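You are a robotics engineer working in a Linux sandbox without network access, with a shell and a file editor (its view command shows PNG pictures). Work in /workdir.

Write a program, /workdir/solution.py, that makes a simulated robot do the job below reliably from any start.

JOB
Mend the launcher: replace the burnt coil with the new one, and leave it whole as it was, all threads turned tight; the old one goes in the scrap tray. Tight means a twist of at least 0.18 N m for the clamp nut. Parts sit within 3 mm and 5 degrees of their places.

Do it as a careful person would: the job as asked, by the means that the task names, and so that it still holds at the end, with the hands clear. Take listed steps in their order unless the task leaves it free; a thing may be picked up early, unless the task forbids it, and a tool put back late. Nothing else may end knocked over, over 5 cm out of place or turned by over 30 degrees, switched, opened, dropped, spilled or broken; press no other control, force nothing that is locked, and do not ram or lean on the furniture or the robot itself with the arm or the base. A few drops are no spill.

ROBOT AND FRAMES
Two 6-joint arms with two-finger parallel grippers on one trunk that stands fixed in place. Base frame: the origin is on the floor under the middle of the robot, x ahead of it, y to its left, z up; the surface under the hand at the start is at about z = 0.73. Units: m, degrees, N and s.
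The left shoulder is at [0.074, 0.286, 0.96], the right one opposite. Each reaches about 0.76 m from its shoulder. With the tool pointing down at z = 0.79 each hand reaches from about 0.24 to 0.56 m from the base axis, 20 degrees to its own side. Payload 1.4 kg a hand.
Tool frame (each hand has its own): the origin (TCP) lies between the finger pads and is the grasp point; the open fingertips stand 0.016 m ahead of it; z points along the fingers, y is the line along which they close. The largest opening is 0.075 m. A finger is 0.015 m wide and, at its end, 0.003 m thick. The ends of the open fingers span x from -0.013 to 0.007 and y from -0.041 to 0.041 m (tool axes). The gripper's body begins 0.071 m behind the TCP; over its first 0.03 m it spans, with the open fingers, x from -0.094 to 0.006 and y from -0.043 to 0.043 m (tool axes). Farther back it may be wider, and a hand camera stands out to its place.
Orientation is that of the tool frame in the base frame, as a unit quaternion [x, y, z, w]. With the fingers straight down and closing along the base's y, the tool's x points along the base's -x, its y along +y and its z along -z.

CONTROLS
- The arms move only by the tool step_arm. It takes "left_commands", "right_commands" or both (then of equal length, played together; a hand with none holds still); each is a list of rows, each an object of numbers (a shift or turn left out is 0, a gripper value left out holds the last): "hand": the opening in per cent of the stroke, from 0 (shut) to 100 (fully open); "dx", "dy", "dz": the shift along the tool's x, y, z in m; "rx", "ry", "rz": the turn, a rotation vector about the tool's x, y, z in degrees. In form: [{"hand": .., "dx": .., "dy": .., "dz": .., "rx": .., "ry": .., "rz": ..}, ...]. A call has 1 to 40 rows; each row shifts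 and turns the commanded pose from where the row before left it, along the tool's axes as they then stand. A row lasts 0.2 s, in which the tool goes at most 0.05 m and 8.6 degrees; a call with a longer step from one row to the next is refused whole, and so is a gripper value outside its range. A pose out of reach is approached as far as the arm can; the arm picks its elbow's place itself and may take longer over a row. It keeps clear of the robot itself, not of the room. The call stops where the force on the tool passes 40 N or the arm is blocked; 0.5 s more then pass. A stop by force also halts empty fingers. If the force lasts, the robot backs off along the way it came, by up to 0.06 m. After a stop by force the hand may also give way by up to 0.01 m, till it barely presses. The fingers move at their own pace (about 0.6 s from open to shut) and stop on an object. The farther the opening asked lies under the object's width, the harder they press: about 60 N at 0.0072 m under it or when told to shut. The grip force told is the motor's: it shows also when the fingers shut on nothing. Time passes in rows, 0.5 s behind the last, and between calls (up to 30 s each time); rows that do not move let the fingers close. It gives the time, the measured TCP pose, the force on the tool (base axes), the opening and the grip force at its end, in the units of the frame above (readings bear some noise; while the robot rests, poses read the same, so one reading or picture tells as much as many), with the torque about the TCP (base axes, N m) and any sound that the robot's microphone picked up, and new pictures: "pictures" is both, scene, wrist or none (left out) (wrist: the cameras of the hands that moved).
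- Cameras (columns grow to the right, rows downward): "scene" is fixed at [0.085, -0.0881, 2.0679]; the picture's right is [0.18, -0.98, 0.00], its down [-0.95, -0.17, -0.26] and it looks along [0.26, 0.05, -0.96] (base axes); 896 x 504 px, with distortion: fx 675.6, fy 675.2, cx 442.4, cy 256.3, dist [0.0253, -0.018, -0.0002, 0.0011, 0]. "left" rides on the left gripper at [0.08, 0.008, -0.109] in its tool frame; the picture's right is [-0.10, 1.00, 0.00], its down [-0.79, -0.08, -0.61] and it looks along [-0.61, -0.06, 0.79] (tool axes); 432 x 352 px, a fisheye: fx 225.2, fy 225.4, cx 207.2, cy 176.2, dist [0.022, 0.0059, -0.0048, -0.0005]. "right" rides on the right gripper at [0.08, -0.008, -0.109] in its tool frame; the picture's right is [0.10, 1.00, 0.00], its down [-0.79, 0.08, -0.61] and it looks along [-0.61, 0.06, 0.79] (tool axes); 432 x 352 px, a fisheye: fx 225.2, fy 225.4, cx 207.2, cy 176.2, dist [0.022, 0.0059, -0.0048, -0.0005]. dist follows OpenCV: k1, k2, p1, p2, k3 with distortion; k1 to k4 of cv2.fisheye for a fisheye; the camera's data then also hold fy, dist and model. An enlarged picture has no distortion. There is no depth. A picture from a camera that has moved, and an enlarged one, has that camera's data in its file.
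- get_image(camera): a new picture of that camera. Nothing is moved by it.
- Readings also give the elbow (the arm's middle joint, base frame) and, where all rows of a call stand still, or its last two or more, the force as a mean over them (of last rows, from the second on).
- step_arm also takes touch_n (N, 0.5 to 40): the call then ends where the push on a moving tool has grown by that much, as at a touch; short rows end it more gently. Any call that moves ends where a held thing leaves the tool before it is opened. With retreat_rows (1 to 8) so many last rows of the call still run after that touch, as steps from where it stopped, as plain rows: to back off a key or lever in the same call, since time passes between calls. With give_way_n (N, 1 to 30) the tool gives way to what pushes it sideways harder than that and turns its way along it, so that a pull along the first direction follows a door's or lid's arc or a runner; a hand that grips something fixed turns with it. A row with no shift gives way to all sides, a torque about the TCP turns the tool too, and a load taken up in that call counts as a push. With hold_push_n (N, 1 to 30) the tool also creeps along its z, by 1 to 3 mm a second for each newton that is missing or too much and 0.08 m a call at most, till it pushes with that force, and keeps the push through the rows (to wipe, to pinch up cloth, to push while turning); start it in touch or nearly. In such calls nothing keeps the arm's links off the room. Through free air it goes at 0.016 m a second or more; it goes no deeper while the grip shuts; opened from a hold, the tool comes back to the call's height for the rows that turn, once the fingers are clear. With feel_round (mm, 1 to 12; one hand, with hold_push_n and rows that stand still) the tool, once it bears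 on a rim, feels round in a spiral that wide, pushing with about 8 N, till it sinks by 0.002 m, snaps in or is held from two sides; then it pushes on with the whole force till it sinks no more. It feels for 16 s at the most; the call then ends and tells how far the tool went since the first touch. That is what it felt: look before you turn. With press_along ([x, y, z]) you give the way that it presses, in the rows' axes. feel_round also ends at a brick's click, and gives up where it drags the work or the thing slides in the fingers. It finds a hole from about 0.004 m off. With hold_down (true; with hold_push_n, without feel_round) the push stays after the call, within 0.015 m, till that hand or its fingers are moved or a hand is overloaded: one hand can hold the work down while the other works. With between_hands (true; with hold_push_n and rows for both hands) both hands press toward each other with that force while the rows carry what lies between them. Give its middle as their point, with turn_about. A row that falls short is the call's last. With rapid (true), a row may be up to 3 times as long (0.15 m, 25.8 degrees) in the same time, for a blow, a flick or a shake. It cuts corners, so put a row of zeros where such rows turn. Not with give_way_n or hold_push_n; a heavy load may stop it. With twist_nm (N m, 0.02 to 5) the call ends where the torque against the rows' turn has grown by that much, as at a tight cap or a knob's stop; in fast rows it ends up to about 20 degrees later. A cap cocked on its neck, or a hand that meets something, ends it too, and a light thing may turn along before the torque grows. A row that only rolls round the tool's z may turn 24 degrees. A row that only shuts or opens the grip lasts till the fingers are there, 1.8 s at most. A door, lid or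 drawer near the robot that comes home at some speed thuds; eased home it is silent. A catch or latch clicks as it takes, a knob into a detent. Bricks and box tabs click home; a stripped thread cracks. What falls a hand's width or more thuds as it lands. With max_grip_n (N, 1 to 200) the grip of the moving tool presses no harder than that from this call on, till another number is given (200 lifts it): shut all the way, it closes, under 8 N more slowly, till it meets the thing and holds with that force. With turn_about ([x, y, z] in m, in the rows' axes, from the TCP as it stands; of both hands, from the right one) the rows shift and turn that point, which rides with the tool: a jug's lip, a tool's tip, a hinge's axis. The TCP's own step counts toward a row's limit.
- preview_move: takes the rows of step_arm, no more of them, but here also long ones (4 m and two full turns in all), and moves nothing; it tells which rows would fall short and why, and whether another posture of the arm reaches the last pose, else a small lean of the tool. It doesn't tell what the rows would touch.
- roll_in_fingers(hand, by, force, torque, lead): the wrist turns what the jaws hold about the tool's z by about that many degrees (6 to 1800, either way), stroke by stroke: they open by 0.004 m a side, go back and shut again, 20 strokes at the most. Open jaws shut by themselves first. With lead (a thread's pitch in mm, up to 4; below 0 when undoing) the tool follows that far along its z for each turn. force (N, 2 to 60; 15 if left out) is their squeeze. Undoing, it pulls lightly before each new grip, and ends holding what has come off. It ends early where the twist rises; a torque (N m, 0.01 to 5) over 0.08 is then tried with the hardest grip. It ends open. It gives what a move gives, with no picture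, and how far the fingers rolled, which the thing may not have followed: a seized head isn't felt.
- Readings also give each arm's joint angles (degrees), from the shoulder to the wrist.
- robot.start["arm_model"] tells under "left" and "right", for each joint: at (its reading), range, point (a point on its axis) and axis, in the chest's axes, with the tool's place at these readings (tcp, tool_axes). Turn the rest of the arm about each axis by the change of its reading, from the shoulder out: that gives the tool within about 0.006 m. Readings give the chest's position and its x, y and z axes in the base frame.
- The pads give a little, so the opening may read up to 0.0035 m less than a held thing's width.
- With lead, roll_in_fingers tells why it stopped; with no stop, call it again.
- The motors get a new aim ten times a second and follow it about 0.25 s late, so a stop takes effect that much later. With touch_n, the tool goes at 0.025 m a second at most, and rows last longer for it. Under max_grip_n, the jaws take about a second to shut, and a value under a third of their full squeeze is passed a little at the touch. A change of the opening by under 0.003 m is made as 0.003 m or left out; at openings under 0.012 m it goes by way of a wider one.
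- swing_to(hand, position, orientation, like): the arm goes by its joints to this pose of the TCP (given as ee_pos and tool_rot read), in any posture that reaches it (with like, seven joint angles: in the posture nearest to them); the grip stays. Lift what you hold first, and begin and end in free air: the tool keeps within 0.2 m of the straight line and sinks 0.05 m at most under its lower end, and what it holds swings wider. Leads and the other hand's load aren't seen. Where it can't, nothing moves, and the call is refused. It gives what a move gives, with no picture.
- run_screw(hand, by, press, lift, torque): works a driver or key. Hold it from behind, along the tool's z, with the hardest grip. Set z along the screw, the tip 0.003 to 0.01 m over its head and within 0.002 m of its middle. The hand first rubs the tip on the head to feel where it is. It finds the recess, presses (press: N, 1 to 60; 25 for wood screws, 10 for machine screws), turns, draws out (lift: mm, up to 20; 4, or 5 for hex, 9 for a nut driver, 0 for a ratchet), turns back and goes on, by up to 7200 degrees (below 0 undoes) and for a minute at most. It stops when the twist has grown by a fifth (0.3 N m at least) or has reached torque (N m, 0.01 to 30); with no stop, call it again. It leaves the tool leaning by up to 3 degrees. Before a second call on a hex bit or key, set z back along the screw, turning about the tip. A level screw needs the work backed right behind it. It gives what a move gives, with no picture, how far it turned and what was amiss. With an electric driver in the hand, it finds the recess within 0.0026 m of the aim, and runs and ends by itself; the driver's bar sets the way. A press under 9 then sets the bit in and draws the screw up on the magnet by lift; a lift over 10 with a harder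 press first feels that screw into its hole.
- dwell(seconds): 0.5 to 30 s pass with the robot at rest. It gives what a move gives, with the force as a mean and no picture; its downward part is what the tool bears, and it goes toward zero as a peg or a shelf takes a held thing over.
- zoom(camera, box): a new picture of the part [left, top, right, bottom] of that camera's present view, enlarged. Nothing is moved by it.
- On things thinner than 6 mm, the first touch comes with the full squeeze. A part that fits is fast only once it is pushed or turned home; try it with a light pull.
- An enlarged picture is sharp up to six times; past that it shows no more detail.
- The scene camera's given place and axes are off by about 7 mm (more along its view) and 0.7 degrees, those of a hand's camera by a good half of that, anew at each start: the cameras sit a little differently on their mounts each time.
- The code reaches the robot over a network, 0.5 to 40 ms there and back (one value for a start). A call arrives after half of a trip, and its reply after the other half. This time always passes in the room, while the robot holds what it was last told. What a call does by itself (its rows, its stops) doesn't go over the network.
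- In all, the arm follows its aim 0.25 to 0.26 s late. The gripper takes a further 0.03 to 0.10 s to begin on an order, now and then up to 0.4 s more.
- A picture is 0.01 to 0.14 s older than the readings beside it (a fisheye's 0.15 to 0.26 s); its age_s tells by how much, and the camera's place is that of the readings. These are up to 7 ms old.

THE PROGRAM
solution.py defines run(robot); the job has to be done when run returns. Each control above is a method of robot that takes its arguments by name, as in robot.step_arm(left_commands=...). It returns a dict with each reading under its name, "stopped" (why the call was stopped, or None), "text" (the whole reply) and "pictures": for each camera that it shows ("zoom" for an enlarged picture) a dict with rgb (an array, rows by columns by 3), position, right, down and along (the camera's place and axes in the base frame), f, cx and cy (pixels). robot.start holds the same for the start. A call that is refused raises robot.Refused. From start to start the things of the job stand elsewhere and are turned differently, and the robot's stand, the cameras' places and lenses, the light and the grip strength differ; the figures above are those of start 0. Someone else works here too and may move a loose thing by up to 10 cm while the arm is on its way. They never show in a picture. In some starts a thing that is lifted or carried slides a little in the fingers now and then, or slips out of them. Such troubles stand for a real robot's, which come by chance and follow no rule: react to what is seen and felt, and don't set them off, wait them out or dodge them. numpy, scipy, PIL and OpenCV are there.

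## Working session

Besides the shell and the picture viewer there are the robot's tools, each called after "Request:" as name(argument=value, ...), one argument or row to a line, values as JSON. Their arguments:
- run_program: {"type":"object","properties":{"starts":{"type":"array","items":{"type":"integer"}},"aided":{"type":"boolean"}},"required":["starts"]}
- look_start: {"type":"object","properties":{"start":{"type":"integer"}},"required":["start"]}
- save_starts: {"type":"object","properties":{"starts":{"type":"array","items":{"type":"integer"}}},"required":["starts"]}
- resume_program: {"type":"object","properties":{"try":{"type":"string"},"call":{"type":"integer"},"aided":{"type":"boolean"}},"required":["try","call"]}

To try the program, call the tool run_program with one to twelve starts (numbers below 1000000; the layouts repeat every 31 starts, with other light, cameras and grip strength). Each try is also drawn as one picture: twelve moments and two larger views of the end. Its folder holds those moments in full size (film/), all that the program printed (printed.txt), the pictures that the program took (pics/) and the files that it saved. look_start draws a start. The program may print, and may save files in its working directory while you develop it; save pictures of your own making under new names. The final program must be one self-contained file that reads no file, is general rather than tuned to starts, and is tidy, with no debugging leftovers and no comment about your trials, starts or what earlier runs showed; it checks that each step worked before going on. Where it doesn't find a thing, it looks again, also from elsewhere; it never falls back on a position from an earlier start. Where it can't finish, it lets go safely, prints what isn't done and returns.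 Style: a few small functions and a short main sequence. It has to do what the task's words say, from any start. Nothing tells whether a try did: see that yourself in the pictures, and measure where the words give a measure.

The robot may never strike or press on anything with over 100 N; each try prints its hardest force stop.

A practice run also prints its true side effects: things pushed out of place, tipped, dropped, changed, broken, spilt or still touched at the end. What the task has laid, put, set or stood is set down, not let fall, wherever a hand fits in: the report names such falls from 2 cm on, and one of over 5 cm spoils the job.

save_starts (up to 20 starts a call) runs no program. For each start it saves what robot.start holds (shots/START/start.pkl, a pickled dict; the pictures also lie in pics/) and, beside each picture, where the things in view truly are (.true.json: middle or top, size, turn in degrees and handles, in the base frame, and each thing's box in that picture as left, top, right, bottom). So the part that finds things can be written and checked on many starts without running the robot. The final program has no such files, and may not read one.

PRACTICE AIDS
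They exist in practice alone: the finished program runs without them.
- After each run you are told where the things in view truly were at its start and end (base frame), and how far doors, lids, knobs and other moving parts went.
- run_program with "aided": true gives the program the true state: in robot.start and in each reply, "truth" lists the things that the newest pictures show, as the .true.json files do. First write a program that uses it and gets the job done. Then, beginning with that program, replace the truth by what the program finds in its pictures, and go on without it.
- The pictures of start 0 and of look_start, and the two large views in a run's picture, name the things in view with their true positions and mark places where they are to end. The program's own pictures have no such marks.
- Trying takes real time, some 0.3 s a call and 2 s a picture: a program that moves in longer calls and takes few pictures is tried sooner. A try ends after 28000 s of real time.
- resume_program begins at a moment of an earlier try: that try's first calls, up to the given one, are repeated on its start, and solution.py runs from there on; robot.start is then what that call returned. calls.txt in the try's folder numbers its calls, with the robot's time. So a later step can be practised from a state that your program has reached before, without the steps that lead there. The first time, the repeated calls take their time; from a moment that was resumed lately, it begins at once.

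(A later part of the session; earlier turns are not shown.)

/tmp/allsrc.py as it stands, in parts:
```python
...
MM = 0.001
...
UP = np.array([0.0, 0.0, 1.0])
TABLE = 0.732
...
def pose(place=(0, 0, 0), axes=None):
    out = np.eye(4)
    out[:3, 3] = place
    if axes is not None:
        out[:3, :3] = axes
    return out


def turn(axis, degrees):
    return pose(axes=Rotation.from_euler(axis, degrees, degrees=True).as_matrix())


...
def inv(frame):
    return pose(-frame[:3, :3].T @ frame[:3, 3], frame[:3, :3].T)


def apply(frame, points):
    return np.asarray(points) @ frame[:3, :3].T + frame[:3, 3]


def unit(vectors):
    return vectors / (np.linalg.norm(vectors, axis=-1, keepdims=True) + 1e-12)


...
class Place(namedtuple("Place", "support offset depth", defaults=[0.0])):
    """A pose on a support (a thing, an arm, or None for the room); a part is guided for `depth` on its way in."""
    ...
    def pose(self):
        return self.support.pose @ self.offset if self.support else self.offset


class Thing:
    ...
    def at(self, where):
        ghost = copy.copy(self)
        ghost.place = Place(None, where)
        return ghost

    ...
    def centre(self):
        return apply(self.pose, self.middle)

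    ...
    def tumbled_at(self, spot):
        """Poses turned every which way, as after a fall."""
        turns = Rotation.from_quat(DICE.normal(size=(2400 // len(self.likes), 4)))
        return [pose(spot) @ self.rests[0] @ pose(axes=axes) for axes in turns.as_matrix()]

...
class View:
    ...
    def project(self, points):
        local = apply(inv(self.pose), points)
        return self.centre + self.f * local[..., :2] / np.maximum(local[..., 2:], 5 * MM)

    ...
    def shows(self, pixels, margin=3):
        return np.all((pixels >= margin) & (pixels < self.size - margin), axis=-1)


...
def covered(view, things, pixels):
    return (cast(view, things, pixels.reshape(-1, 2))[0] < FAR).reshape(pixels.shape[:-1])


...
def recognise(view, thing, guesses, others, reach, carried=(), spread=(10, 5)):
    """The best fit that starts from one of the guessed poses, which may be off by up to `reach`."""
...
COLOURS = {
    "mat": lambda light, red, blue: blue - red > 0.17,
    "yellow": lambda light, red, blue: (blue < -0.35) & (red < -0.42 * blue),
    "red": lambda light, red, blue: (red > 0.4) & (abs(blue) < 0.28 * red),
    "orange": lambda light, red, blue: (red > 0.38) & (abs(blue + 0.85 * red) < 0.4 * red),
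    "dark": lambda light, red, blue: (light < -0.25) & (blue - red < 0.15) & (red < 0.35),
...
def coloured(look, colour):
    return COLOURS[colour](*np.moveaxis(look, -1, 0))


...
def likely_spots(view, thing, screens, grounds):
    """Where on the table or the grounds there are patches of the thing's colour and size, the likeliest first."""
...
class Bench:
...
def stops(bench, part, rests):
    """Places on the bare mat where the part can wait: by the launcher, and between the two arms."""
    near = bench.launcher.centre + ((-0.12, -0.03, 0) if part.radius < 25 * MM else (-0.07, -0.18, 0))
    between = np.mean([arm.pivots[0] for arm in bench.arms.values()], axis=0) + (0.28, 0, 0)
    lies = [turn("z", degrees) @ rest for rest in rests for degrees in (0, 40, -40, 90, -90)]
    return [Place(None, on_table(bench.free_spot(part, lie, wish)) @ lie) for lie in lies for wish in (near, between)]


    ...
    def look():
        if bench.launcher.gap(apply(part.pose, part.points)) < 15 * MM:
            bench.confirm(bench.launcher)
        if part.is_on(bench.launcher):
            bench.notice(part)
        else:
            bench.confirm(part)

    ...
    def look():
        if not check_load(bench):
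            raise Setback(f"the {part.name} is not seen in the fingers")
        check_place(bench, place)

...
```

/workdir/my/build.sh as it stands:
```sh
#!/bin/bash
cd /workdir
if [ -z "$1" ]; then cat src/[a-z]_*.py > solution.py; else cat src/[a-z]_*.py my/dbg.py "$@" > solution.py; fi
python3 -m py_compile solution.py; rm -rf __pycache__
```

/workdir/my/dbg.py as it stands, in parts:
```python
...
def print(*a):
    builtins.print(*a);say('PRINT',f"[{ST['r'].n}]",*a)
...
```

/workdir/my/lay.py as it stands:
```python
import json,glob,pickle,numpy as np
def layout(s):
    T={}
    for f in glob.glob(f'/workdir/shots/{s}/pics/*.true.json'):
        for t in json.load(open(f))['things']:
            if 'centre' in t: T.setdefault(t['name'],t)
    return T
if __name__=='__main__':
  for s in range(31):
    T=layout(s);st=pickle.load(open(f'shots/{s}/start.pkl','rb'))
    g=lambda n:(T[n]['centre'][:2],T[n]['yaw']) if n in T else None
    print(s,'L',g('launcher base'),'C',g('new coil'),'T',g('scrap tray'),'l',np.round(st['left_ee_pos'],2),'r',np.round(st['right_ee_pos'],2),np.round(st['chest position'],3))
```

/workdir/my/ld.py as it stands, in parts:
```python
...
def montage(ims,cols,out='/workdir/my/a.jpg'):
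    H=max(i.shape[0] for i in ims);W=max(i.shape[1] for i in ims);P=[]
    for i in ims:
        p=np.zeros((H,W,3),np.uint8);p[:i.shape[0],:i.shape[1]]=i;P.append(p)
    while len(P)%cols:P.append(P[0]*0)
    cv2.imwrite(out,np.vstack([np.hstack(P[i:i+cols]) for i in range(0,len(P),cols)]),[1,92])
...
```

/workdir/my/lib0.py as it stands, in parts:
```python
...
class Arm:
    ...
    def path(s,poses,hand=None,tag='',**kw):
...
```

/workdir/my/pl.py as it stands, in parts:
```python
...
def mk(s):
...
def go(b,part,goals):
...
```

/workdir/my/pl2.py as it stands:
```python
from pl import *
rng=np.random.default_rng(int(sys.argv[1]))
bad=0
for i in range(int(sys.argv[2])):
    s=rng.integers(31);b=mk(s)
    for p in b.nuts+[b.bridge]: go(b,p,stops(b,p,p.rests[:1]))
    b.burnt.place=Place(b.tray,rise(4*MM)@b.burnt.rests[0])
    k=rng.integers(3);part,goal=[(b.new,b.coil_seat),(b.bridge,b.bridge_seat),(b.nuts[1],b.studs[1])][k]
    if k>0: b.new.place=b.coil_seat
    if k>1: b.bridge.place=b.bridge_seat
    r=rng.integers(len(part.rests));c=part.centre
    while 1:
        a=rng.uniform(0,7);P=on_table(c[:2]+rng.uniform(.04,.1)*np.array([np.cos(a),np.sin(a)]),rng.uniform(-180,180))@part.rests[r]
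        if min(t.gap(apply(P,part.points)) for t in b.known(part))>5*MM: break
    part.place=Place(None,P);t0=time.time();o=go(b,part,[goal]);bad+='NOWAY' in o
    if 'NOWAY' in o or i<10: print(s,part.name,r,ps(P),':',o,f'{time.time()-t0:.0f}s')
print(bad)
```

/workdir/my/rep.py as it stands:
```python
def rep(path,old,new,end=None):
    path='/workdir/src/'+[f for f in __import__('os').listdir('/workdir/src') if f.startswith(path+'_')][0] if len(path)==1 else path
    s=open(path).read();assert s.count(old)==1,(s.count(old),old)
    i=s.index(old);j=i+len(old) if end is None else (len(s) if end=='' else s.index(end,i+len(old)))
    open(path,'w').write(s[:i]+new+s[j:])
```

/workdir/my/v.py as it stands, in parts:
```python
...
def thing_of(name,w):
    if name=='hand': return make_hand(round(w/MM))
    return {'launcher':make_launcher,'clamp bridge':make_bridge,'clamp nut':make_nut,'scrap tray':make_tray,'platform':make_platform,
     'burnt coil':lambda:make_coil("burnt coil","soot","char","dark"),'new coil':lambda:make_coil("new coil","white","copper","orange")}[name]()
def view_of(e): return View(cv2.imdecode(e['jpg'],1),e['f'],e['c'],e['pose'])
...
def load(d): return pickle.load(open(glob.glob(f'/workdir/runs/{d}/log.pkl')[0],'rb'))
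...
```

```bash
cd /workdir/my; cat > spots.py <<'E'
# rank and error of likely_spots on logged wide pictures
from v import *
import ld,collections
rng=np.random.default_rng(1);res=collections.defaultdict(list)
if os.environ.get('G'):
    ld.COLOURS['dark']=eval('lambda light,red,blue:'+os.environ['G'])
for d in sorted(glob.glob('/workdir/runs/'+sys.argv[1])):
    d=os.path.basename(d)
    for e in load(d):
        if e['kind']!='wide' or (d=='020_start36' and e['n']>355): continue
        v=view_of(e);O=[thing_of(n,e['w']).at(p) for n,p in e['others']]
        for t in O:
            if t.name not in sys.argv[2].split(',') or t.centre[2]>TABLE+.09: continue
            px=v.project([t.centre])
            if not v.shows(px,15)[0] or np.linalg.norm(t.centre-O[-1].pose[:3,3])<.04: continue
            if covered(v,[o for o in O if o is not t and o.name not in('launcher','scrap tray')],v.project(apply(t.pose,t.points))).mean()>.2: continue
            gr=[o for o in O if o.name in('launcher','scrap tray')];sc=[o for o in O if o is not t and o not in gr]
            g=t.at(pose(np.r_[rng.uniform(-.06,.06,2),0])@t.pose)
            sp=likely_spots(v,g,sc,gr);h=min(apply(t.rests[0],t.middle)[2],.025)
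            eye=v.pose[:3,3];u=unit(t.centre-eye)
            err=[np.linalg.norm(np.cross(s+UP*h-eye,u))*1e3 for s in sp]
            k=next((i for i,x in enumerate(err) if x<16),9)
            res[t.name+(' low' if t.centre[2]<TABLE+.03 else ' high')].append((k,min(err,default=99),d,e['n']))
for n,r in res.items():
    print(n,len(r),collections.Counter(x[0] for x in r).most_common(),np.percentile([x[1] for x in r],[50,90]),[x[2:] for x in r if x[0]==9][:6])
E
python3 - <<'E'
import sys;sys.path.insert(0,'/workdir/my')
from rep import rep
rep('a','np.dstack([coloured(look, thing.colour) & seen, coloured(look, "mat") & seen])','np.dstack([coloured(look, colour) * seen for colour in (thing.colour, "mat")])')
E
python3 spots.py '020*' 'clamp nut,burnt coil,new coil,clamp bridge' & G='np.clip(-light-.1,0,1)*(blue-red<.15)*(blue>-.5)*(red<.5)' python3 spots.py '020*' 'clamp nut,burnt coil' > /tmp/o2; wait; cat /tmp/o2
```

```text
clamp nut low 37 [(0, 31), (9, 6)] [ 4.91 58.06] [('020_start31', 230), ('020_start31', 344), ('020_start55', 301), ('020_start58', 274), ('020_start58', 459), ('020_start58', 459)]
burnt coil high 21 [(0, 9), (3, 5), (2, 4), (1, 3)] [4.51 9.5 ] []
burnt coil low 1 [(9, 1)] [25.45 25.45] [('020_start15', 446)]
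new coil low 27 [(0, 20), (9, 7)] [11.93 52.84] [('020_start31', 230), ('020_start31', 491), ('020_start36', 304), ('020_start41', 127), ('020_start41', 214), ('020_start41', 313)]
clamp bridge low 2 [(0, 2)] [ 8.21 10.43] []
clamp nut low 37 [(0, 32), (2, 3), (1, 2)] [3.73 6.48] []
burnt coil high 21 [(0, 21)] [ 8.26 10.63] []
burnt coil low 1 [(9, 1)] [26.98 26.98] [('020_start15', 446)]
```

```bash
cd /workdir/my; python3 - <<'E'
import sys;sys.path.insert(0,'/workdir/my')
from rep import rep
rep('a','(light < -0.25) & (blue - red < 0.15) & (red < 0.35),','np.clip(-light - 0.1, 0, 1) * ((-0.5 < blue) & (blue - red < 0.15) & (red < 0.5)),')
E
cat > /tmp/t2.py <<'E'
from v import *
ims=[];ims2=[]
for d,n,c in [('020_start31',230,'orange'),('020_start36',304,'orange'),('020_start41',127,'orange'),('020_start15',446,'dark')]:
    e=[e for e in load(d) if e['n']==n][0];v=view_of(e)
    mat=coloured(v.look,'mat');lk=v.look-(np.median(v.look[mat,0]),0,0)
    m=coloured(lk,c)*1.;im=v.rgb[...,::-1].copy();im2=im*(1-m[...,None])+m[...,None]*(255,0,255)
    ims.append(im.astype(np.uint8));ims2.append(im2.astype(np.uint8))
montage(ims+ims2,4)
E
PYTHONPATH=.:$PYTHONPATH python3 /tmp/t2.py
```

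```text
(no output)
```

View /workdir/my/a.jpg

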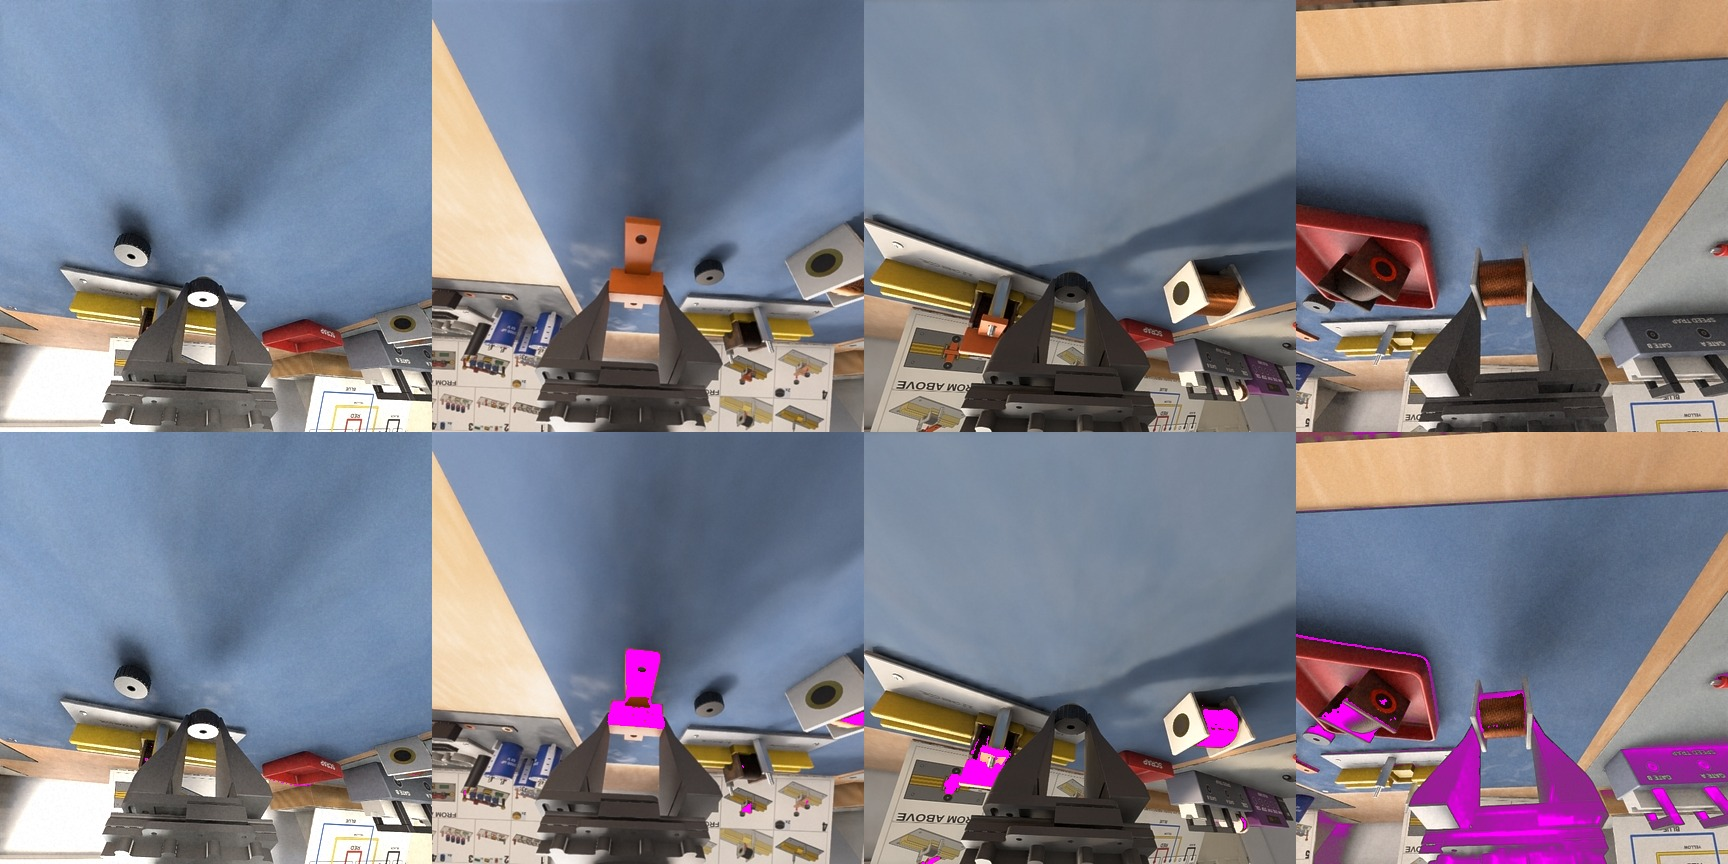

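```bash
cd /workdir/my; python3 - <<'E'
import sys;sys.path.insert(0,'/workdir/my')
from rep import rep
rep('a','(blue - red < 0.15) & (red < 0.5)),','(blue - red < 0.15) & (red < 0.7)),')
E
cat > /tmp/t.py <<'E'
from v import *
from pl import *
L={e['n']:e for e in load('020_start36') if 'jpg' in e}
e=L[363];v=view_of(e);O={n+str(i):thing_of(n,e['w']).at(p) for i,(n,p) in enumerate(e['others'])}
t=[o for o in O.values() if o.name=='burnt coil'][0];gr=[o for o in O.values() if o.name in('launcher','scrap tray')];sc=[o for o in O.values() if o is not t and o not in gr]
sp=likely_spots(v,t,sc,gr);print(np.array(sp)*1e3)
v=view_of(L[361]);F=[]
for k in range(8):
    t0=time.time();f=recognise(v,t,t.tumbled_at(sp[0]),gr+sc,.02);print(f.share,f.pose[:3,3]*1e3,time.time()-t0);F.append(f)
P=max(F,key=lambda f:f.share).pose;pickle.dump(P,open('/tmp/p.pkl','wb'));print(P)
b=mk(5)
for p in b.nuts+[b.bridge]: go(b,p,stops(b,p,p.rests[:1]))
b.burnt.place=Place(None,b.launcher.pose@inv(gr[0].pose)@P);tray=b.tray
floor = [inv(tray.pose) @ pose(tray.pose[:3, 3]) @ turn("z", degrees) @ pose((x, 0, 4 * MM)) for x in (0, -10 * MM) for degrees in (20, 45, -10, -45, 80)]
t0=time.time();print(go(b,b.burnt,[Place(tray, spot @ b.burnt.rests[0]) for spot in floor]),time.time()-t0)
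E
PYTHONPATH=.:$PYTHONPATH python3 /tmp/t.py & timeout 550 python3 pl2.py 1 12 > /tmp/o2; wait; cat /tmp/o2
```

```text
[[ 582.8  -223.47  738.3 ]
 [ 520.7  -164.59  738.3 ]
 [ 646.51 -512.79  732.  ]
 [ 665.41  -26.85  732.  ]]
0.5342465753424658 [ 575.32 -219.83  767.65] 1.564011812210083
0.25892857142857145 [ 583.87 -223.04  769.16] 1.6218719482421875
0.6748466257668712 [ 567.54 -216.26  777.14] 1.5945000648498535
0.45977011494252873 [ 579.65 -223.88  769.8 ] 1.5666944980621338
0.5214285714285715 [ 581.26 -222.31  760.62] 1.5751540660858154
0.74 [ 567.95 -216.57  776.47] 1.6056854724884033
0.7409638554216867 [ 567.51 -216.18  777.27] 1.5895867347717285
0.7212121212121212 [ 567.7  -216.32  776.93] 1.6233181953430176
[[-0.32 -0.81 -0.48  0.57]
 [-0.44  0.58 -0.69 -0.22]
 [ 0.84 -0.01 -0.54  0.78]
 [ 0.    0.    0.    1.  ]]
r3>(0.38,-0.34) h-0 t0 r0>G 9.498195886611938
14 clamp bridge 2 (0.30,-0.28) h147 t180 : r15>(0.34,0.04) h-180 t180 l67>(0.34,0.02) h-0 t90 r58>(0.39,-0.30) h-0 t0 r0>G 19s
29 clamp bridge 1 (0.47,-0.30) h14 t90 : r65>(0.39,-0.31) h-0 t90 r62>(0.35,0.04) h-0 t0 r0>G 7s
25 new coil 0 (0.30,0.20) h-132 t0 : l0>(0.34,0.00) h-0 t0 r0>G 6s
24 clamp bridge 1 (0.40,-0.15) h90 t90 : r65>(0.39,-0.20) h-0 t90 r58>(0.39,-0.20) h-0 t0 r0>G 8s
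1 new coil 0 (0.46,0.19) h81 t0 : r4>G 0s
15 new coil 1 (0.27,0.31) h169 t90 : l62>(0.35,0.11) h-0 t0 r0>G 5s
13 clamp bridge 0 (0.36,-0.38) h41 t0 : r0>G 0s
3 clamp nut 2 (0.35,-0.16) h122 t180 : r49>(0.34,0.00) h90 t90 l40>(0.34,0.00) h-0 t0 r0>G 35s
18 clamp bridge 2 (0.42,-0.44) h-65 t180 : r67>(0.39,-0.41) h40 t90 r65>(0.39,-0.40) h-0 t90 r62>(0.31,-0.13) h-0 t0 r3>G 14s
15 new coil 1 (0.32,0.22) h109 t90 : l58>(0.35,0.11) h-0 t0 r0>G 5s
0
```

```bash
cd /workdir
my/build.sh my/none.py
```

```text
(no output)
```

Request:
run_program(
  starts=[32,36,41,4],
  aided=true,
)

```text
start 32: the program ran to its end; ended at 1647 s after 1007 calls; force stops 0; side effects: none; picture: runs/023_start32/film.png
truly, at the start (base frame, m): new coil middle [0.381, 0.135, 0.755], turned 156.0 degrees; clamp bridge middle [0.51, -0.07, 0.802], turned -90.0 degrees; clamp nut middle [0.464, -0.07, 0.804], turned -90.0 degrees; clamp nut middle [0.556, -0.07, 0.804], turned -90.0 degrees; burnt coil middle [0.51, -0.07, 0.765], turned -90.0 degrees; scrap tray top [0.326, 0.023, 0.736], turned -174.0 degrees; scrap tray middle [0.326, 0.023, 0.746], turned -174.0 degrees; launcher base middle [0.51, -0.07, 0.768], turned -90.0 degrees; blue plug middle [0.292, 0.349, 0.738], turned 179.0 degrees; red plug middle [0.335, 0.364, 0.738], turned 179.0 degrees; yellow plug middle [0.251, 0.367, 0.738], turned 1.0 degrees; can capacitor middle [0.562, -0.403, 0.767], turned -120.0 degrees
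truly, at the end (base frame, m): new coil middle [0.513, -0.071, 0.765], turned 89.0 degrees; clamp bridge middle [0.513, -0.072, 0.802], turned -91.0 degrees; clamp nut middle [0.467, -0.071, 0.804], turned -170.0 degrees; clamp nut middle [0.559, -0.073, 0.804], turned -117.0 degrees; burnt coil middle [0.328, 0.025, 0.759], turned -47.0 degrees; scrap tray top [0.326, 0.023, 0.736], turned -174.0 degrees; yellow plug middle [0.251, 0.367, 0.738], turned 1.0 degrees; blue plug middle [0.292, 0.349, 0.738], turned 179.0 degrees; red plug middle [0.335, 0.364, 0.738], turned 179.0 degrees; black plug middle [0.38, 0.509, 0.738], turned 1.0 degrees; black bus bar middle [0.49, -0.55, 0.745], turned 89.0 degrees; can capacitor middle [0.562, -0.403, 0.767], turned -120.0 degrees; can capacitor middle [0.562, -0.479, 0.767], turned -65.0 degrees
The launcher is mended.

start 36: the program ran to its end; ended at 1622 s after 999 calls; force stops 0; side effects: none; picture: runs/023_start36/film.png
truly, at the start (base frame, m): new coil middle [0.407, -0.228, 0.755], turned -103.0 degrees; clamp bridge middle [0.56, -0.22, 0.802], turned -90.0 degrees; clamp nut middle [0.514, -0.22, 0.804], turned -90.0 degrees; clamp nut middle [0.606, -0.22, 0.804], turned -90.0 degrees; burnt coil middle [0.56, -0.22, 0.765], turned -90.0 degrees; scrap tray top [0.513, 0.073, 0.736], turned -123.0 degrees; blue plug middle [0.342, 0.199, 0.738], turned 179.0 degrees; yellow plug middle [0.301, 0.217, 0.738], turned 1.0 degrees; red plug middle [0.385, 0.214, 0.738], turned 179.0 degrees; scrap tray middle [0.513, 0.073, 0.746], turned -123.0 degrees; launcher base middle [0.56, -0.22, 0.768], turned -90.0 degrees; black plug middle [0.43, 0.359, 0.738], turned 1.0 degrees
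truly, at the end (base frame, m): new coil middle [0.56, -0.22, 0.765], turned -90.0 degrees; clamp bridge middle [0.561, -0.22, 0.802], turned -90.0 degrees; clamp nut middle [0.514, -0.22, 0.804], turned -115.0 degrees; clamp nut middle [0.606, -0.22, 0.804], turned -160.0 degrees; burnt coil middle [0.506, 0.071, 0.759], turned -71.0 degrees; scrap tray top [0.514, 0.073, 0.736], turned -123.0 degrees; black plug middle [0.43, 0.359, 0.738], turned 1.0 degrees; yellow plug middle [0.301, 0.217, 0.738], turned 1.0 degrees; blue plug middle [0.342, 0.199, 0.738], turned 179.0 degrees; red plug middle [0.385, 0.214, 0.738], turned 179.0 degrees; launcher base middle [0.56, -0.22, 0.768], turned -90.0 degrees; can capacitor middle [0.612, -0.553, 0.767], turned -120.0 degrees
Trying again: the launcher is not where it was.
The launcher is mended.

start 41: the program ran to its end; ended at 1496 s after 996 calls; force stops 0; side effects: none; picture: runs/023_start41/film.png
truly, at the start (base frame, m): new coil middle [0.306, 0.103, 0.755], turned 115.0 degrees; clamp bridge middle [0.46, -0.07, 0.802], turned -90.0 degrees; clamp nut middle [0.414, -0.07, 0.804], turned -90.0 degrees; clamp nut middle [0.506, -0.07, 0.804], turned -90.0 degrees; burnt coil middle [0.46, -0.07, 0.765], turned -90.0 degrees; scrap tray top [0.471, 0.183, 0.736], turned -88.0 degrees; black bus bar middle [0.44, -0.55, 0.745], turned 89.0 degrees; can capacitor middle [0.512, -0.479, 0.767], turned -65.0 degrees; scrap tray middle [0.471, 0.183, 0.746], turned -88.0 degrees; can capacitor middle [0.512, -0.403, 0.767], turned -120.0 degrees; launcher base middle [0.46, -0.07, 0.768], turned -90.0 degrees; blue plug middle [0.242, 0.349, 0.738], turned 179.0 degrees; red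 plug middle [0.285, 0.364, 0.738], turned 179.0 degrees; can capacitor middle [0.597, -0.477, 0.767], turned -102.0 degrees; yellow plug middle [0.201, 0.367, 0.738], turned 1.0 degrees; can capacitor middle [0.598, -0.407, 0.767], turned -50.0 degrees
truly, at the end (base frame, m): new coil middle [0.46, -0.07, 0.765], turned 90.0 degrees; clamp bridge middle [0.46, -0.07, 0.802], turned -90.0 degrees; clamp nut middle [0.414, -0.07, 0.804], turned -165.0 degrees; clamp nut middle [0.506, -0.07, 0.804], turned -96.0 degrees; burnt coil middle [0.478, 0.191, 0.759], turned -47.0 degrees; scrap tray top [0.471, 0.183, 0.736], turned -88.0 degrees; red plug middle [0.285, 0.364, 0.738], turned 179.0 degrees; blue plug middle [0.242, 0.349, 0.738], turned 179.0 degrees; yellow plug middle [0.201, 0.367, 0.738], turned 1.0 degrees; black plug middle [0.33, 0.509, 0.738], turned 1.0 degrees; black bus bar middle [0.44, -0.55, 0.745], turned 89.0 degrees; can capacitor middle [0.512, -0.403, 0.767], turned -120.0 degrees; can capacitor middle [0.512, -0.479, 0.767], turned -65.0 degrees; scrap tray middle [0.471, 0.183, 0.746], turned -88.0 degrees; can capacitor middle [0.598, -0.407, 0.767], turned -50.0 degrees; can capacitor middle [0.597, -0.477, 0.767], turned -102.0 degrees
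Trying again: the burnt coil cannot be put down as it lies in the fingers.
The launcher is mended.

start 4: the program ran to its end; ended at 1554 s after 1005 calls; force stops 0; side effects: none; picture: runs/023_start4/film.png
truly, at the start (base frame, m): new coil middle [0.423, 0.15, 0.755], turned -139.0 degrees; clamp bridge middle [0.46, -0.02, 0.802], turned -90.0 degrees; clamp nut middle [0.414, -0.02, 0.804], turned -90.0 degrees; clamp nut middle [0.506, -0.02, 0.804], turned -90.0 degrees; burnt coil middle [0.46, -0.02, 0.765], turned -90.0 degrees; scrap tray top [0.281, 0.11, 0.736], turned -142.0 degrees; scrap tray middle [0.281, 0.11, 0.746], turned -142.0 degrees; black bus bar middle [0.44, -0.5, 0.745], turned 89.0 degrees; launcher base middle [0.46, -0.02, 0.768], turned -90.0 degrees; red plug middle [0.285, 0.414, 0.738], turned 179.0 degrees; blue plug middle [0.242, 0.399, 0.738], turned 179.0 degrees; can capacitor middle [0.512, -0.429, 0.767], turned -65.0 degrees; can capacitor middle [0.512, -0.353, 0.767], turned -120.0 degrees; yellow plug middle [0.201, 0.417, 0.738], turned 1.0 degrees; leaflet middle [0.714, 0.084, 0.863], turned -90.0 degrees; can capacitor middle [0.597, -0.427, 0.767], turned -102.0 degrees
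truly, at the end (base frame, m): new coil middle [0.46, -0.022, 0.765], turned -89.0 degrees; clamp bridge middle [0.461, -0.021, 0.802], turned -89.0 degrees; clamp nut middle [0.414, -0.022, 0.804], turned -53.0 degrees; clamp nut middle [0.506, -0.021, 0.804], turned -87.0 degrees; burnt coil middle [0.279, 0.112, 0.759], turned 45.0 degrees; scrap tray top [0.281, 0.11, 0.736], turned -142.0 degrees; blue plug middle [0.242, 0.399, 0.738], turned 179.0 degrees; red plug middle [0.285, 0.414, 0.738], turned 179.0 degrees; yellow plug middle [0.201, 0.417, 0.738], turned 1.0 degrees; black plug middle [0.33, 0.559, 0.738], turned 1.0 degrees; black bus bar middle [0.44, -0.5, 0.745], turned 89.0 degrees; can capacitor middle [0.512, -0.429, 0.767], turned -65.0 degrees; can capacitor middle [0.512, -0.353, 0.767], turned -120.0 degrees; scrap tray middle [0.281, 0.11, 0.746], turned -142.0 degrees; can capacitor middle [0.597, -0.427, 0.767], turned -102.0 degrees; can capacitor middle [0.598, -0.357, 0.767], turned -50.0 degrees
The launcher is mended.
```

```bash
cd /workdir; cat my/cr.py; python3 my/cr.py '023*'; grep -n PRINT runs/023*/log.txt; cat my/l.sh my/s.sh
```

```text
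import re,sys,glob
for f in sorted(glob.glob(f'/workdir/runs/{sys.argv[1]}/log.txt')):
    cur='';last=None;out=[];k=0
    for l in open(f):
        if l.startswith('persist'):
            k+=1;cur=f'{k}{l.split()[1]}'
        m=re.match(r'\s+see\[(\d+)\] launcher .*\[\(\[(\S+), (\S+), \S+\], (\S+),',l)
        if m:
            p=tuple(round(float(x)*s) for x,s in zip(m.groups()[1:],(1e3,1e3,1)))
            if last is None: p0=p
            elif p!=last:
                e=(cur,m[1],tuple(a-b for a,b in zip(p,p0)))
                if out and out[-1][0]==cur and len(sys.argv)<3: out[-1]=e
                else: out.append(e)
            last=p
    print(f.split('/')[-2],' '.join(f'{c}[{n}]{d}'.replace(' ','') for c,n,d in out))
023_start32 3take_off[237](2,-1,-1) 4set_aside[329](3,-2,-1)
023_start36 
023_start4 2take_off[120](-1,0,0) 3take_off[276](0,-1,1)
023_start41 
runs/023_start32/log.txt:1036:PRINT [1005] The launcher is mended.
runs/023_start36/log.txt:652:PRINT [638] Trying again: the launcher is not where it was.
runs/023_start36/log.txt:1024:PRINT [997] The launcher is mended.
runs/023_start4/log.txt:1033:PRINT [1003] The launcher is mended.
runs/023_start41/log.txt:389:PRINT [374] Trying again: the burnt coil cannot be put down as it lies in the fingers.
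runs/023_start41/log.txt:1022:PRINT [994] The launcher is mended.
#!/bin/bash
# l.sh run a b [filter]: log lines for calls a..b ; filter s = no moves
awk -v a=$2 -v b=$3 '{ if (match($0,/\[[0-9]+\]/)) n=substr($0,RSTART+1,RLENGTH-2)+0; if (n>=a && n<=b) print }' /workdir/runs/$1/log.txt | if [ "$4" = s ]; then grep -v '^   '; else cat; fi | sed 's/  */ /g; s/\[ /[/g; s/ \]/]/g' | cut -c1-${W:-200}
#!/bin/bash
# short log: s.sh run a b [s]
W=400 /workdir/my/l.sh "$@" | sed 's/ t=[0-9]*//; s/ g=[0-9.]* *$//; s/ m=\[[^]]*\]//; s/ f=[0-9]* [0-9.]*s//; s/ n=1 / /; s/\(lag=\[[^ ]* [^ ]* [^ ]*\)[^]]*\]/\1]/; /see.*launcher/s/ at .*//' | cut -c1-${W:-170}
```

```bash
cd /workdir; python3 my/cr.py '023*' all; W=190 my/s.sh 023_start32 165 240
```

```text
023_start32 3take_off[222](1,-1,-1) 3take_off[237](2,-1,-1) 4set_aside[329](3,-2,-1)
023_start36 
023_start4 2take_off[120](-1,0,0) 3take_off[173](-1,-1,1) 3take_off[216](-2,-1,1) 3take_off[230](-1,-1,1) 3take_off[276](0,-1,1)
023_start41 
 [165] r n=33 p=[559.7 -81.5 109.1] h=79 lag=[-1. -0.9 0.6] f=[-1.2 -0.1 0.2] w=39.1
 [166] sync moved=[2. 0.8 -0.2] lag=[1. -0.1 0.4]
 see[168] launcher 0.78 g=1 d=[1.5 -1.8 0.5 0.1 -0.1 0.1]
approach[168] clamp nut 
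 [169] r n=20 p=[555.9 -75.9 126.9] h=17 lag=[-0.3 0.7 -1.5] f=[-1.4 -1.1 -1.5] w=39.1
 [170] sync moved=[0.1 0. 0.] lag=[-0.2 0.7 -1.5]
 [171] r n=0 p=[556. -75.9 127.] h=17 lag=[-0.2 0.7 -1.4] f=[-1. -0.5 -0.8] w=39.1
 see[173] launcher 0.89 g=1 d=[-0.1 -1. 0.2 0. 0.1 0.4]
 see[174] clamp nut 0.85 g=1 d=[0.2 0.4 -0.5 0. -0.2 -0.] at [562. -74.6 71.4] h=2 tilt=0.2 [([0.388, -0.099, 0.741], -142.0, 0), ([0.556, -0.07, 0.804], -90.0, 0)]
 [175] r n=2 p=[554.8 -78.4 105.] h=17 lag=[-1.5 -1.7 1.6] f=[0.4 0.7 0.4] w=39.1
 see[177] launcher 0.86 g=1 d=[0.9 -2. -1.2 0. 0. -0.2]
 see[178] clamp nut 0.71 g=1 d=[0.3 0.5 -0.5 -0. -0.3 -0.] at [562.1 -74.5 71.4] h=2 tilt=0.3 [([0.388, -0.099, 0.741], -142.0, 0), ([0.556, -0.07, 0.804], -90.0, 0)]
 [179] r p=[555.4 -74.9 100.6] h=17 lag=[-1.8 -0.2 0.3] f=[-3.5 -0.9 0.1] w=39.1
 [180] r p=[556.1 -75.8 97.4] h=17 lag=[-1.5 -0.2 1.1] f=[-2.5 -1.4 0.5] w=39.1
 [181] r p=[557.2 -76.5 94.2] h=17 lag=[-0.4 -0.6 1.8] f=[1.7 0.5 1.2] w=39.1
 [182] r p=[555.8 -76.3 90.6] h=17 lag=[-1.3 -0.2 2.2] f=[0.6 -0.2 0.6] w=39.1
 [183] r p=[556. -75.9 86.3] h=17 lag=[-1.3 0.3 1.8] f=[0. 0.5 0.6] w=39.1
 [184] r p=[556.2 -76.9 83.7] h=17 lag=[-1.3 -0.2 2.1] f=[0. -0.1 1.6] w=39.1
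 -> spanner right hold 4 -36 89
 [185] r n=14 p=[557.3 -71.2 85.3] h=-36 lag=[0.2 0.4 1.9] f=[-5.8 -4.1 0.7] w=39.1
 [186] sync moved=[-0.4 0. -0.9] lag=[-0.2 0.4 1.]
raised[186] clamp nut [561.8 -75. 77.9] h=2 tilt=0.0
 see[188] launcher 0.81 g=1 d=[1. 2.1 -0.4 0.1 0.8 0.4]
 see[189] clamp nut 0.80 g=1 d=[-0.1 0.4 0.2 -0.3 -0.2 0.] at [561.7 -74.6 72.1] h=2 tilt=0.3 [([0.388, -0.099, 0.741], -142.0, 0), ([0.556, -0.07, 0.804], -90.0, 0)]
 -> raised 0.15
 [190] r n=31 p=[562.4 -81.4 82.1] h=89 lag=[0.6 -0.8 -0.9] f=[8.3 2.1 2.9] w=26.2
 [191] r n=31 p=[556.6 -71.8 85.3] h=-36 lag=[-0.4 -0.1 1.5] f=[0.8 0.8 0.3] w=40.1
 [192] sync moved=[-1.4 -0.4 -2.] lag=[-1.8 -0.5 -0.5]
 [193] r p=[556.7 -71.5 82.6] h=-36 lag=[-1.7 -0.4 -1.7] f=[4.4 2.8 -1.5] w=40.1
 [194] r p=[558.5 -71.4 84.3] h=-36 lag=[-0.2 -0.2 -1.1] f=[-2.7 -2.3 -1.1] w=40.1
 [195] r p=[557.2 -71.1 85.1] h=-36 lag=[-0.4 0.1 -0.] f=[3.8 3.2 -0.6] w=40.1
 [196] r n=31 p=[560.2 -81.1 83.5] h=89 lag=[-1.5 -0.3 0.4] f=[5.9 1.8 4.5] w=25.8
 [197] r n=31 p=[558.2 -71.1 87.] h=-36 lag=[1.1 0.5 2.7] f=[0.7 0.1 1.5] w=39.9
 [198] sync moved=[-1.2 -0.1 -1.4] lag=[-0.1 0.4 1.3]
 [199] r p=[556.1 -71.9 84.1] h=-36 lag=[-1.1 -0. 0.8] f=[4.3 2.9 -0.5] w=39.9
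 [200] r n=31 p=[556.4 -83.1 77.3] h=89 lag=[-5.4 -2.3 -5.7] f=[-7.5 1.1 -0.6] w=26.0
 [201] r n=31 p=[555.3 -72.2 84.1] h=-36 lag=[-1.7 -0.5 -0.2] f=[4.1 2.8 -0.8] w=39.9
 [202] sync moved=[-0.1 0.1 -2.4] lag=[-1.8 -0.4 -2.6]
 [203] r p=[556.6 -71.4 83.2] h=-36 lag=[-1.8 -0.1 -3.3] f=[1.1 0. -1.4] w=39.9
 [204] r p=[558. -70.6 86.5] h=-36 lag=[-0.8 0.7 -1.2] f=[4.7 3.8 -1.3] w=39.9
 [205] r p=[558.4 -71.6 87.7] h=-36 lag=[0.3 0.5 1.3] f=[-4.8 -3.5 -0.1] w=39.9
 [206] r p=[557.7 -72.3 86.2] h=-36 lag=[0.6 -0.2 2.2] f=[3.3 2.3 -0.2] w=39.9
raised[206] clamp nut [561.8 -75. 77.9] h=2 tilt=0.0
 see[208] launcher 0.79 g=1 d=[0.4 -0.4 0. 0.1 0.6 0.1]
 see[209] clamp nut 0.79 g=1 d=[-0.3 0.5 0.1 -0.2 -0.3 0.] at [561.4 -74.5 73.2] h=2 tilt=0.4 [([0.388, -0.099, 0.741], -142.0, 0), ([0.556, -0.07, 0.805], -77.0, 0)]
 -> raised 1.29
 [210] r n=31 p=[553.3 -84.8 74.5] h=89 lag=[-8.7 -3.9 -8.8] f=[-8.5 0.4 -2.3] w=26.4
 [211] r n=31 p=[557.1 -70.1 88.4] h=-35 lag=[0. 1.4 3.2] f=[0.8 0. 1.1] w=40.3
 [212] sync moved=[-0.4 -0.5 -2.2] lag=[-0.4 0.9 1.]
 [213] r p=[557.1 -70.9 85.4] h=-36 lag=[-0.2 1.3 1.1] f=[-5.3 -4.5 0.7] w=40.3
 [214] r n=32 p=[552.3 -84.9 73.8] h=89 lag=[-9.6 -4. -9.8] f=[-4.2 -0.2 -4.] w=26.4
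 [215] r n=31 p=[557.6 -71. 87.5] h=-36 lag=[0.5 0.5 2.] f=[1.6 0.8 0.7] w=40.3
 [216] sync moved=[-1.4 -0.2 -1.6] lag=[-0.9 0.3 0.4]
 [217] r n=31 p=[556.2 -85.4 77.4] h=89 lag=[-5.8 -4.6 -6.7] f=[1.2 2.2 -0.1] w=26.4
 [218] r n=31 p=[556.9 -70.4 89.] h=-35 lag=[-0.2 1.1 3.3] f=[-0.6 -1.2 1.3] w=40.3
 [219] sync moved=[-0.7 -1.2 -1.6] lag=[-0.9 -0.1 1.7]
 [220] r p=[556.7 -71.2 85.] h=-36 lag=[-1. 0.3 0.5] f=[0. -0.3 0.1] w=40.3
raised[220] clamp nut [561.8 -75. 77.9] h=2 tilt=0.0
 see[222] launcher 0.81 g=1 d=[1.1 0.2 0.2 0.2 0.5 -0.7]
 see[223] clamp nut 0.80 g=1 d=[-0.6 0.4 -0.1 -0.4 -0.2 -0.] at [561.2 -74.6 74.2] h=2 tilt=0.4 [([0.388, -0.099, 0.741], -142.0, 0), ([0.557, -0.072, 0.806], -64.0, 0)]
 -> raised 2.25
 [224] r n=32 p=[557.3 -87. 76.7] h=89 lag=[-4.8 -6.2 -7.7] f=[8. 1.8 0.3] w=26.4
 [225] r n=32 p=[555.8 -72.4 88.5] h=-36 lag=[-1.2 -0.8 2.6] f=[1.7 0.8 0.5] w=40.5
 [226] sync moved=[0. 0.5 -1.9] lag=[-1.2 -0.3 0.7]
 [227] r p=[556.8 -71.2 87.3] h=-36 lag=[-1.1 0.2 1.9] f=[-1.6 -0.6 0.6] w=40.5
 [228] r p=[558. -71.2 85.6] h=-36 lag=[-0. 0.5 1.2] f=[-5.5 -3.8 -0.5] w=40.5
 [229] r n=32 p=[556.8 -86.3 79.] h=88 lag=[-5.4 -5.5 -5.9] f=[8.9 1.3 -0.2] w=26.5
 [230] r n=32 p=[557.5 -71.5 88.1] h=-35 lag=[0.5 0.1 1.8] f=[0.1 -0.7 2.1] w=40.5
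 [231] sync moved=[-1.8 -0.5 -2.6] lag=[-1.3 -0.4 -0.8]
 [232] r p=[556.9 -70.7 87.1] h=-36 lag=[-1. 0.6 0.2] f=[-3. -3.3 0.6] w=40.5
 [233] r n=32 p=[556.3 -87.2 79.] h=89 lag=[-5.9 -6.4 -6.1] f=[6.1 1.2 -0.8] w=26.2
 [234] r n=32 p=[557.8 -70.4 89.2] h=-35 lag=[0.7 1.1 2.3] f=[1.4 0.1 1.2] w=40.1
 [235] sync moved=[-1. -0.9 -1.8] lag=[-0.3 0.2 0.5]
raised[235] clamp nut [561.8 -75. 77.9] h=2 tilt=0.0
 see[237] launcher 0.81 g=1 d=[1.3 -0.6 0.1 -0.2 0.4 -0.8]
 see[238] clamp nut 0.81 g=1 d=[-0.6 0.3 0. -0.5 -0.3 -0.] at [561.2 -74.7 75.2] h=2 tilt=0.6 [([0.388, -0.099, 0.741], -142.0, 0), ([0.557, -0.072, 0.807], -50.0, 0)]
 -> raised 3.33
 [239] r n=32 p=[547.7 -90.7 69.1] h=89 lag=[-14.5 -9.5 -15.4] f=[5.1 2.7 -4.6] w=26.4
 [240] r n=33 p=[553.9 -74.5 85.2] h=-36 lag=[-3.3 -2.7 -1.4] f=[-3.9 -2.4 -1.1] w=40.5
```

```bash
cd /workdir; for n in 190 196 200 210 214 217 224 239 240; do W=250 my/l.sh 023_start32 $n $n; done; sed -n '238,241p' runs/023_start32/calls.txt | cut -c1-600; W=170 my/s.sh 023_start32 241 290 | grep "n=[0-9][0-9]"
```

```text
 [190] r t=328 n=31 p=[562.4 -81.4 82.1] h=89 lag=[0.6 -0.8 -0.9 -0.7 0. -0.6] f=[8.3 2.1 2.9] m=[-0.22 0.24 -0.02] w=26.2 g=36.0 
 [196] r t=345 n=31 p=[560.2 -81.1 83.5] h=89 lag=[-1.5 -0.3 0.4 -0.1 0.7 -0.2] f=[5.9 1.8 4.5] m=[-0.28 0.08 0.03] w=25.8 g=36.0 
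 [200] r t=361 n=31 p=[556.4 -83.1 77.3] h=89 lag=[-5.4 -2.3 -5.7 -1.1 1.6 -0.2] f=[-7.5 1.1 -0.6] m=[-0.08 -0.05 -0.08] w=26.0 g=36.2 
 [210] r t=381 n=31 p=[553.3 -84.8 74.5] h=89 lag=[-8.7 -3.9 -8.8 -1.6 2.3 -0.4] f=[-8.5 0.4 -2.3] m=[-0.08 -0.07 -0.04] w=26.4 g=25.7 
 [214] r t=397 n=32 p=[552.3 -84.9 73.8] h=89 lag=[-9.6 -4. -9.8 -1.9 2.4 -0.1] f=[-4.2 -0.2 -4.] m=[0.05 0.02 0.] w=26.4 g=25.9 
 [217] r t=413 n=31 p=[556.2 -85.4 77.4] h=89 lag=[-5.8 -4.6 -6.7 -1.6 1.5 0.] f=[1.2 2.2 -0.1] m=[0.01 0.13 0.] w=26.4 g=25.9 
 [224] r t=432 n=32 p=[557.3 -87. 76.7] h=89 lag=[-4.8 -6.2 -7.7 -2.2 1.2 -0.2] f=[8. 1.8 0.3] m=[-0.16 0.36 0.01] w=26.4 g=25.1 
 [239] r t=484 n=32 p=[547.7 -90.7 69.1] h=89 lag=[-14.5 -9.5 -15.4 -3.4 4.2 -0.] f=[5.1 2.7 -4.6] m=[-0.06 0.06 -0.02] w=26.4 g=26.0 
 [240] r t=491 n=33 p=[553.9 -74.5 85.2] h=-36 lag=[-3.3 -2.7 -1.4 -0.3 1.5 0.3] f=[-3.9 -2.4 -1.1] m=[0.02 0.05 0.03] w=40.5 g=0.1 
238 475.5 s zoom
239 483.5 s step_arm
240 491.1 s step_arm
241 491.8 s swing_to
 [243] r n=32 p=[551.6 -88.6 73.7] h=89 lag=[-10.6 -7.6 -11.7] f=[8.2 2.2 -0.2] w=26.4
 [244] r n=32 p=[557.2 -70.7 89.9] h=-35 lag=[0.1 0.8 2.4] f=[-0.3 -1.4 0.6] w=40.5
 [247] r n=32 p=[553.8 -88.4 75.6] h=89 lag=[-8.4 -7.5 -10.3] f=[4.7 2.8 -0.4] w=26.4
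 [248] r n=32 p=[550.5 -75.8 82.8] h=-36 lag=[-6.5 -3.9 -4.1] f=[1.2 1.2 -0.8] w=40.5
 [257] r n=32 p=[551.7 -89.2 74.9] h=89 lag=[-10.6 -8.1 -11.1] f=[7.9 1.5 -0.1] w=26.4
 [258] r n=32 p=[554.3 -74.6 84.8] h=-35 lag=[-2.8 -2.8 -2.8] f=[4.8 3.3 0.2] w=40.5
 [261] r n=32 p=[556.9 -86.9 80.9] h=88 lag=[-5.5 -6. -6.] f=[9. 2.5 0.4] w=26.4
 [262] r n=32 p=[553.2 -73.3 84.8] h=-36 lag=[-3.7 -1.5 -3.] f=[-3.9 -4.2 -0.2] w=40.5
 [265] r n=32 p=[556. -87.8 79.3] h=88 lag=[-6.4 -6.9 -7.9] f=[8.7 2.3 0.] w=26.4
 [266] r n=32 p=[553.2 -73.4 87.4] h=-35 lag=[-3.8 -1.7 -0.9] f=[5.5 3.5 0.] w=40.5
 [274] r n=33 p=[548.6 -90. 72.9] h=89 lag=[-13.8 -8.8 -13.6] f=[6.8 0.8 -1.9] w=26.4
 [275] r n=33 p=[549.5 -77.7 81.1] h=-35 lag=[-7.6 -5.7 -6.7] f=[4. 2.5 -0.2] w=40.5
 [279] r n=33 p=[553.8 -89.1 77.9] h=88 lag=[-8.8 -8.1 -9.6] f=[9.1 2.4 0.7] w=26.2
 [288] r n=32 p=[553.8 -74.5 87.5] h=-35 lag=[-3.4 -2.8 -1.5] f=[5. 3. 0.1] w=40.3
 [290] r n=34 p=[557.3 -83.4 82.3] h=89 lag=[-4.7 -2.5 -5.8] f=[6.5 2.2 -0.5] w=26.4
```

```bash
cd /workdir; cat my/exp10.py my/head.py; python3 - <<'E'
import re,glob,numpy as np
for f in sorted(glob.glob('/workdir/runs/02[03]*/log.txt')):
    out=[]
    for l in open(f):
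        m=re.match(r'\s+\[(\d+)\] [rl] t=\d+ n=(\d+) .* h=(\S+) lag=\[([^\]]*)\]',l)
        if m:
            g=np.array(m[4].split(),float)
            if np.linalg.norm(g[:3])>7.5 and int(m[2])>1: out.append(f"{m[1]}:n{m[2]}h{m[3]}={np.linalg.norm(g[:3]):.0f}")
    print(f.split('/')[-2],len(out),' '.join(out[:14]))
E
```

```text
def run(robot):
    patch(robot);ST['r']=r=Spy(robot);a=Arm(r,'right');err=np.array([.7,-2.2,7.5,2.2,-4.9,-.2])*np.repeat([MM,DEG],3)
    def T(h,z=.072): return displaced(on_table((.5094,-.033),h)@rise(z)@make_nut().holds[0].tool,-err)
    def rep(tag):
        q=a.solve(a.aim)[0]
        builtins.print(tag,mmdeg(difference(a.read,a.aim)),'dq',np.degrees(a.joints-q).round(1),'q',np.degrees(q).round(),a.force,a.moment,f"w={a.opening*1e3:.1f} t={r.reply['t']:.1f}",[l[:200] for l in r.reply['text'].split('\n') if not l.startswith(('t:','left_','right_','chest','stopped')) and 'joints allow' not in l])
    def sw(h0,h1,step,**kw):
        a.play([T(h) for h in np.linspace(h0,h1,int(abs(h1-h0)/step)+2)[1:]],**kw);rep(f'{step} {list(kw.values())} ->{h1}')
    a.move(T(-29));a.restate();rep('start')
    a.grip(40)
    for h in range(-29,91,15): sw(h,h+15,5.1)
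    a.play([a.aim],opening=.04);rep('open')
    sw(91,-29,5);a.restate()
    for step,kw in ((5,{}),(8,{}),(15,dict(rapid=True))):
        sw(-29,91,step,opening=0,max_grip_n=40,**kw);a.play([a.aim]);rep('   zero');a.play([a.aim],opening=.04);rep('   open')
        a.restate();rep('   sync');sw(91,-29,5);a.restate()
# head.py run -> my/_head.py : lets a resumed experiment build Arm objects
import sys,pickle
s=pickle.load(open(f'/workdir/runs/{sys.argv[1]}/log.pkl','rb'))[0]['start']
open('/workdir/my/_head.py','w').write(f"\ndef patch(robot):\n    robot.start.update(arm_model={s['arm_model']!r})\n    robot.start['pictures']={{s:dict(position=[0,0,0],right=[1,0,0],down=[0,1,0],along=[0,0,1]) for s in ('left','right')}}\n")
020_start15 0 
020_start30 0 
020_start31 0 
020_start32 23 173:n15h89=18 177:n15h89=19 182:n15h89=18 189:n15h89=23 190:n15h-36=10 194:n15h88=22 195:n15h-35=11 198:n15h89=23 205:n15h89=24 206:n15h-36=12 208:n19h88=29 209:n16h-32=28 223:n3h89=32 327:n7h63=13
020_start36 1 353:n17h4=253
020_start39 0 
020_start4 42 193:n9h90=13 196:n8h90=19 197:n8h-27=10 200:n9h90=12 206:n9h90=14 207:n10h-25=23 290:n14h88=8 293:n14h88=11 296:n14h89=12 303:n14h89=14 306:n14h88=12 315:n14h88=11 318:n14h88=13 321:n14h88=12
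020_start41 0 
020_start55 0 
020_start57 0 
020_start58 0 
020_start59 0 
023_start32 19 200:n31h89=8 210:n31h89=13 214:n32h89=14 217:n31h89=10 224:n32h89=11 229:n32h88=10 233:n32h89=11 239:n32h89=23 243:n32h89=18 247:n32h89=15 248:n32h-36=9 257:n32h89=17 261:n32h88=10 265:n32h88=12
023_start36 0 
023_start4 9 212:n20h91=8 222:n20h90=10 235:n20h91=9 253:n20h91=12 257:n20h91=12 264:n20h91=8 269:n20h91=14 272:n20h90=9 281:n21h90=8
023_start41 0 
```

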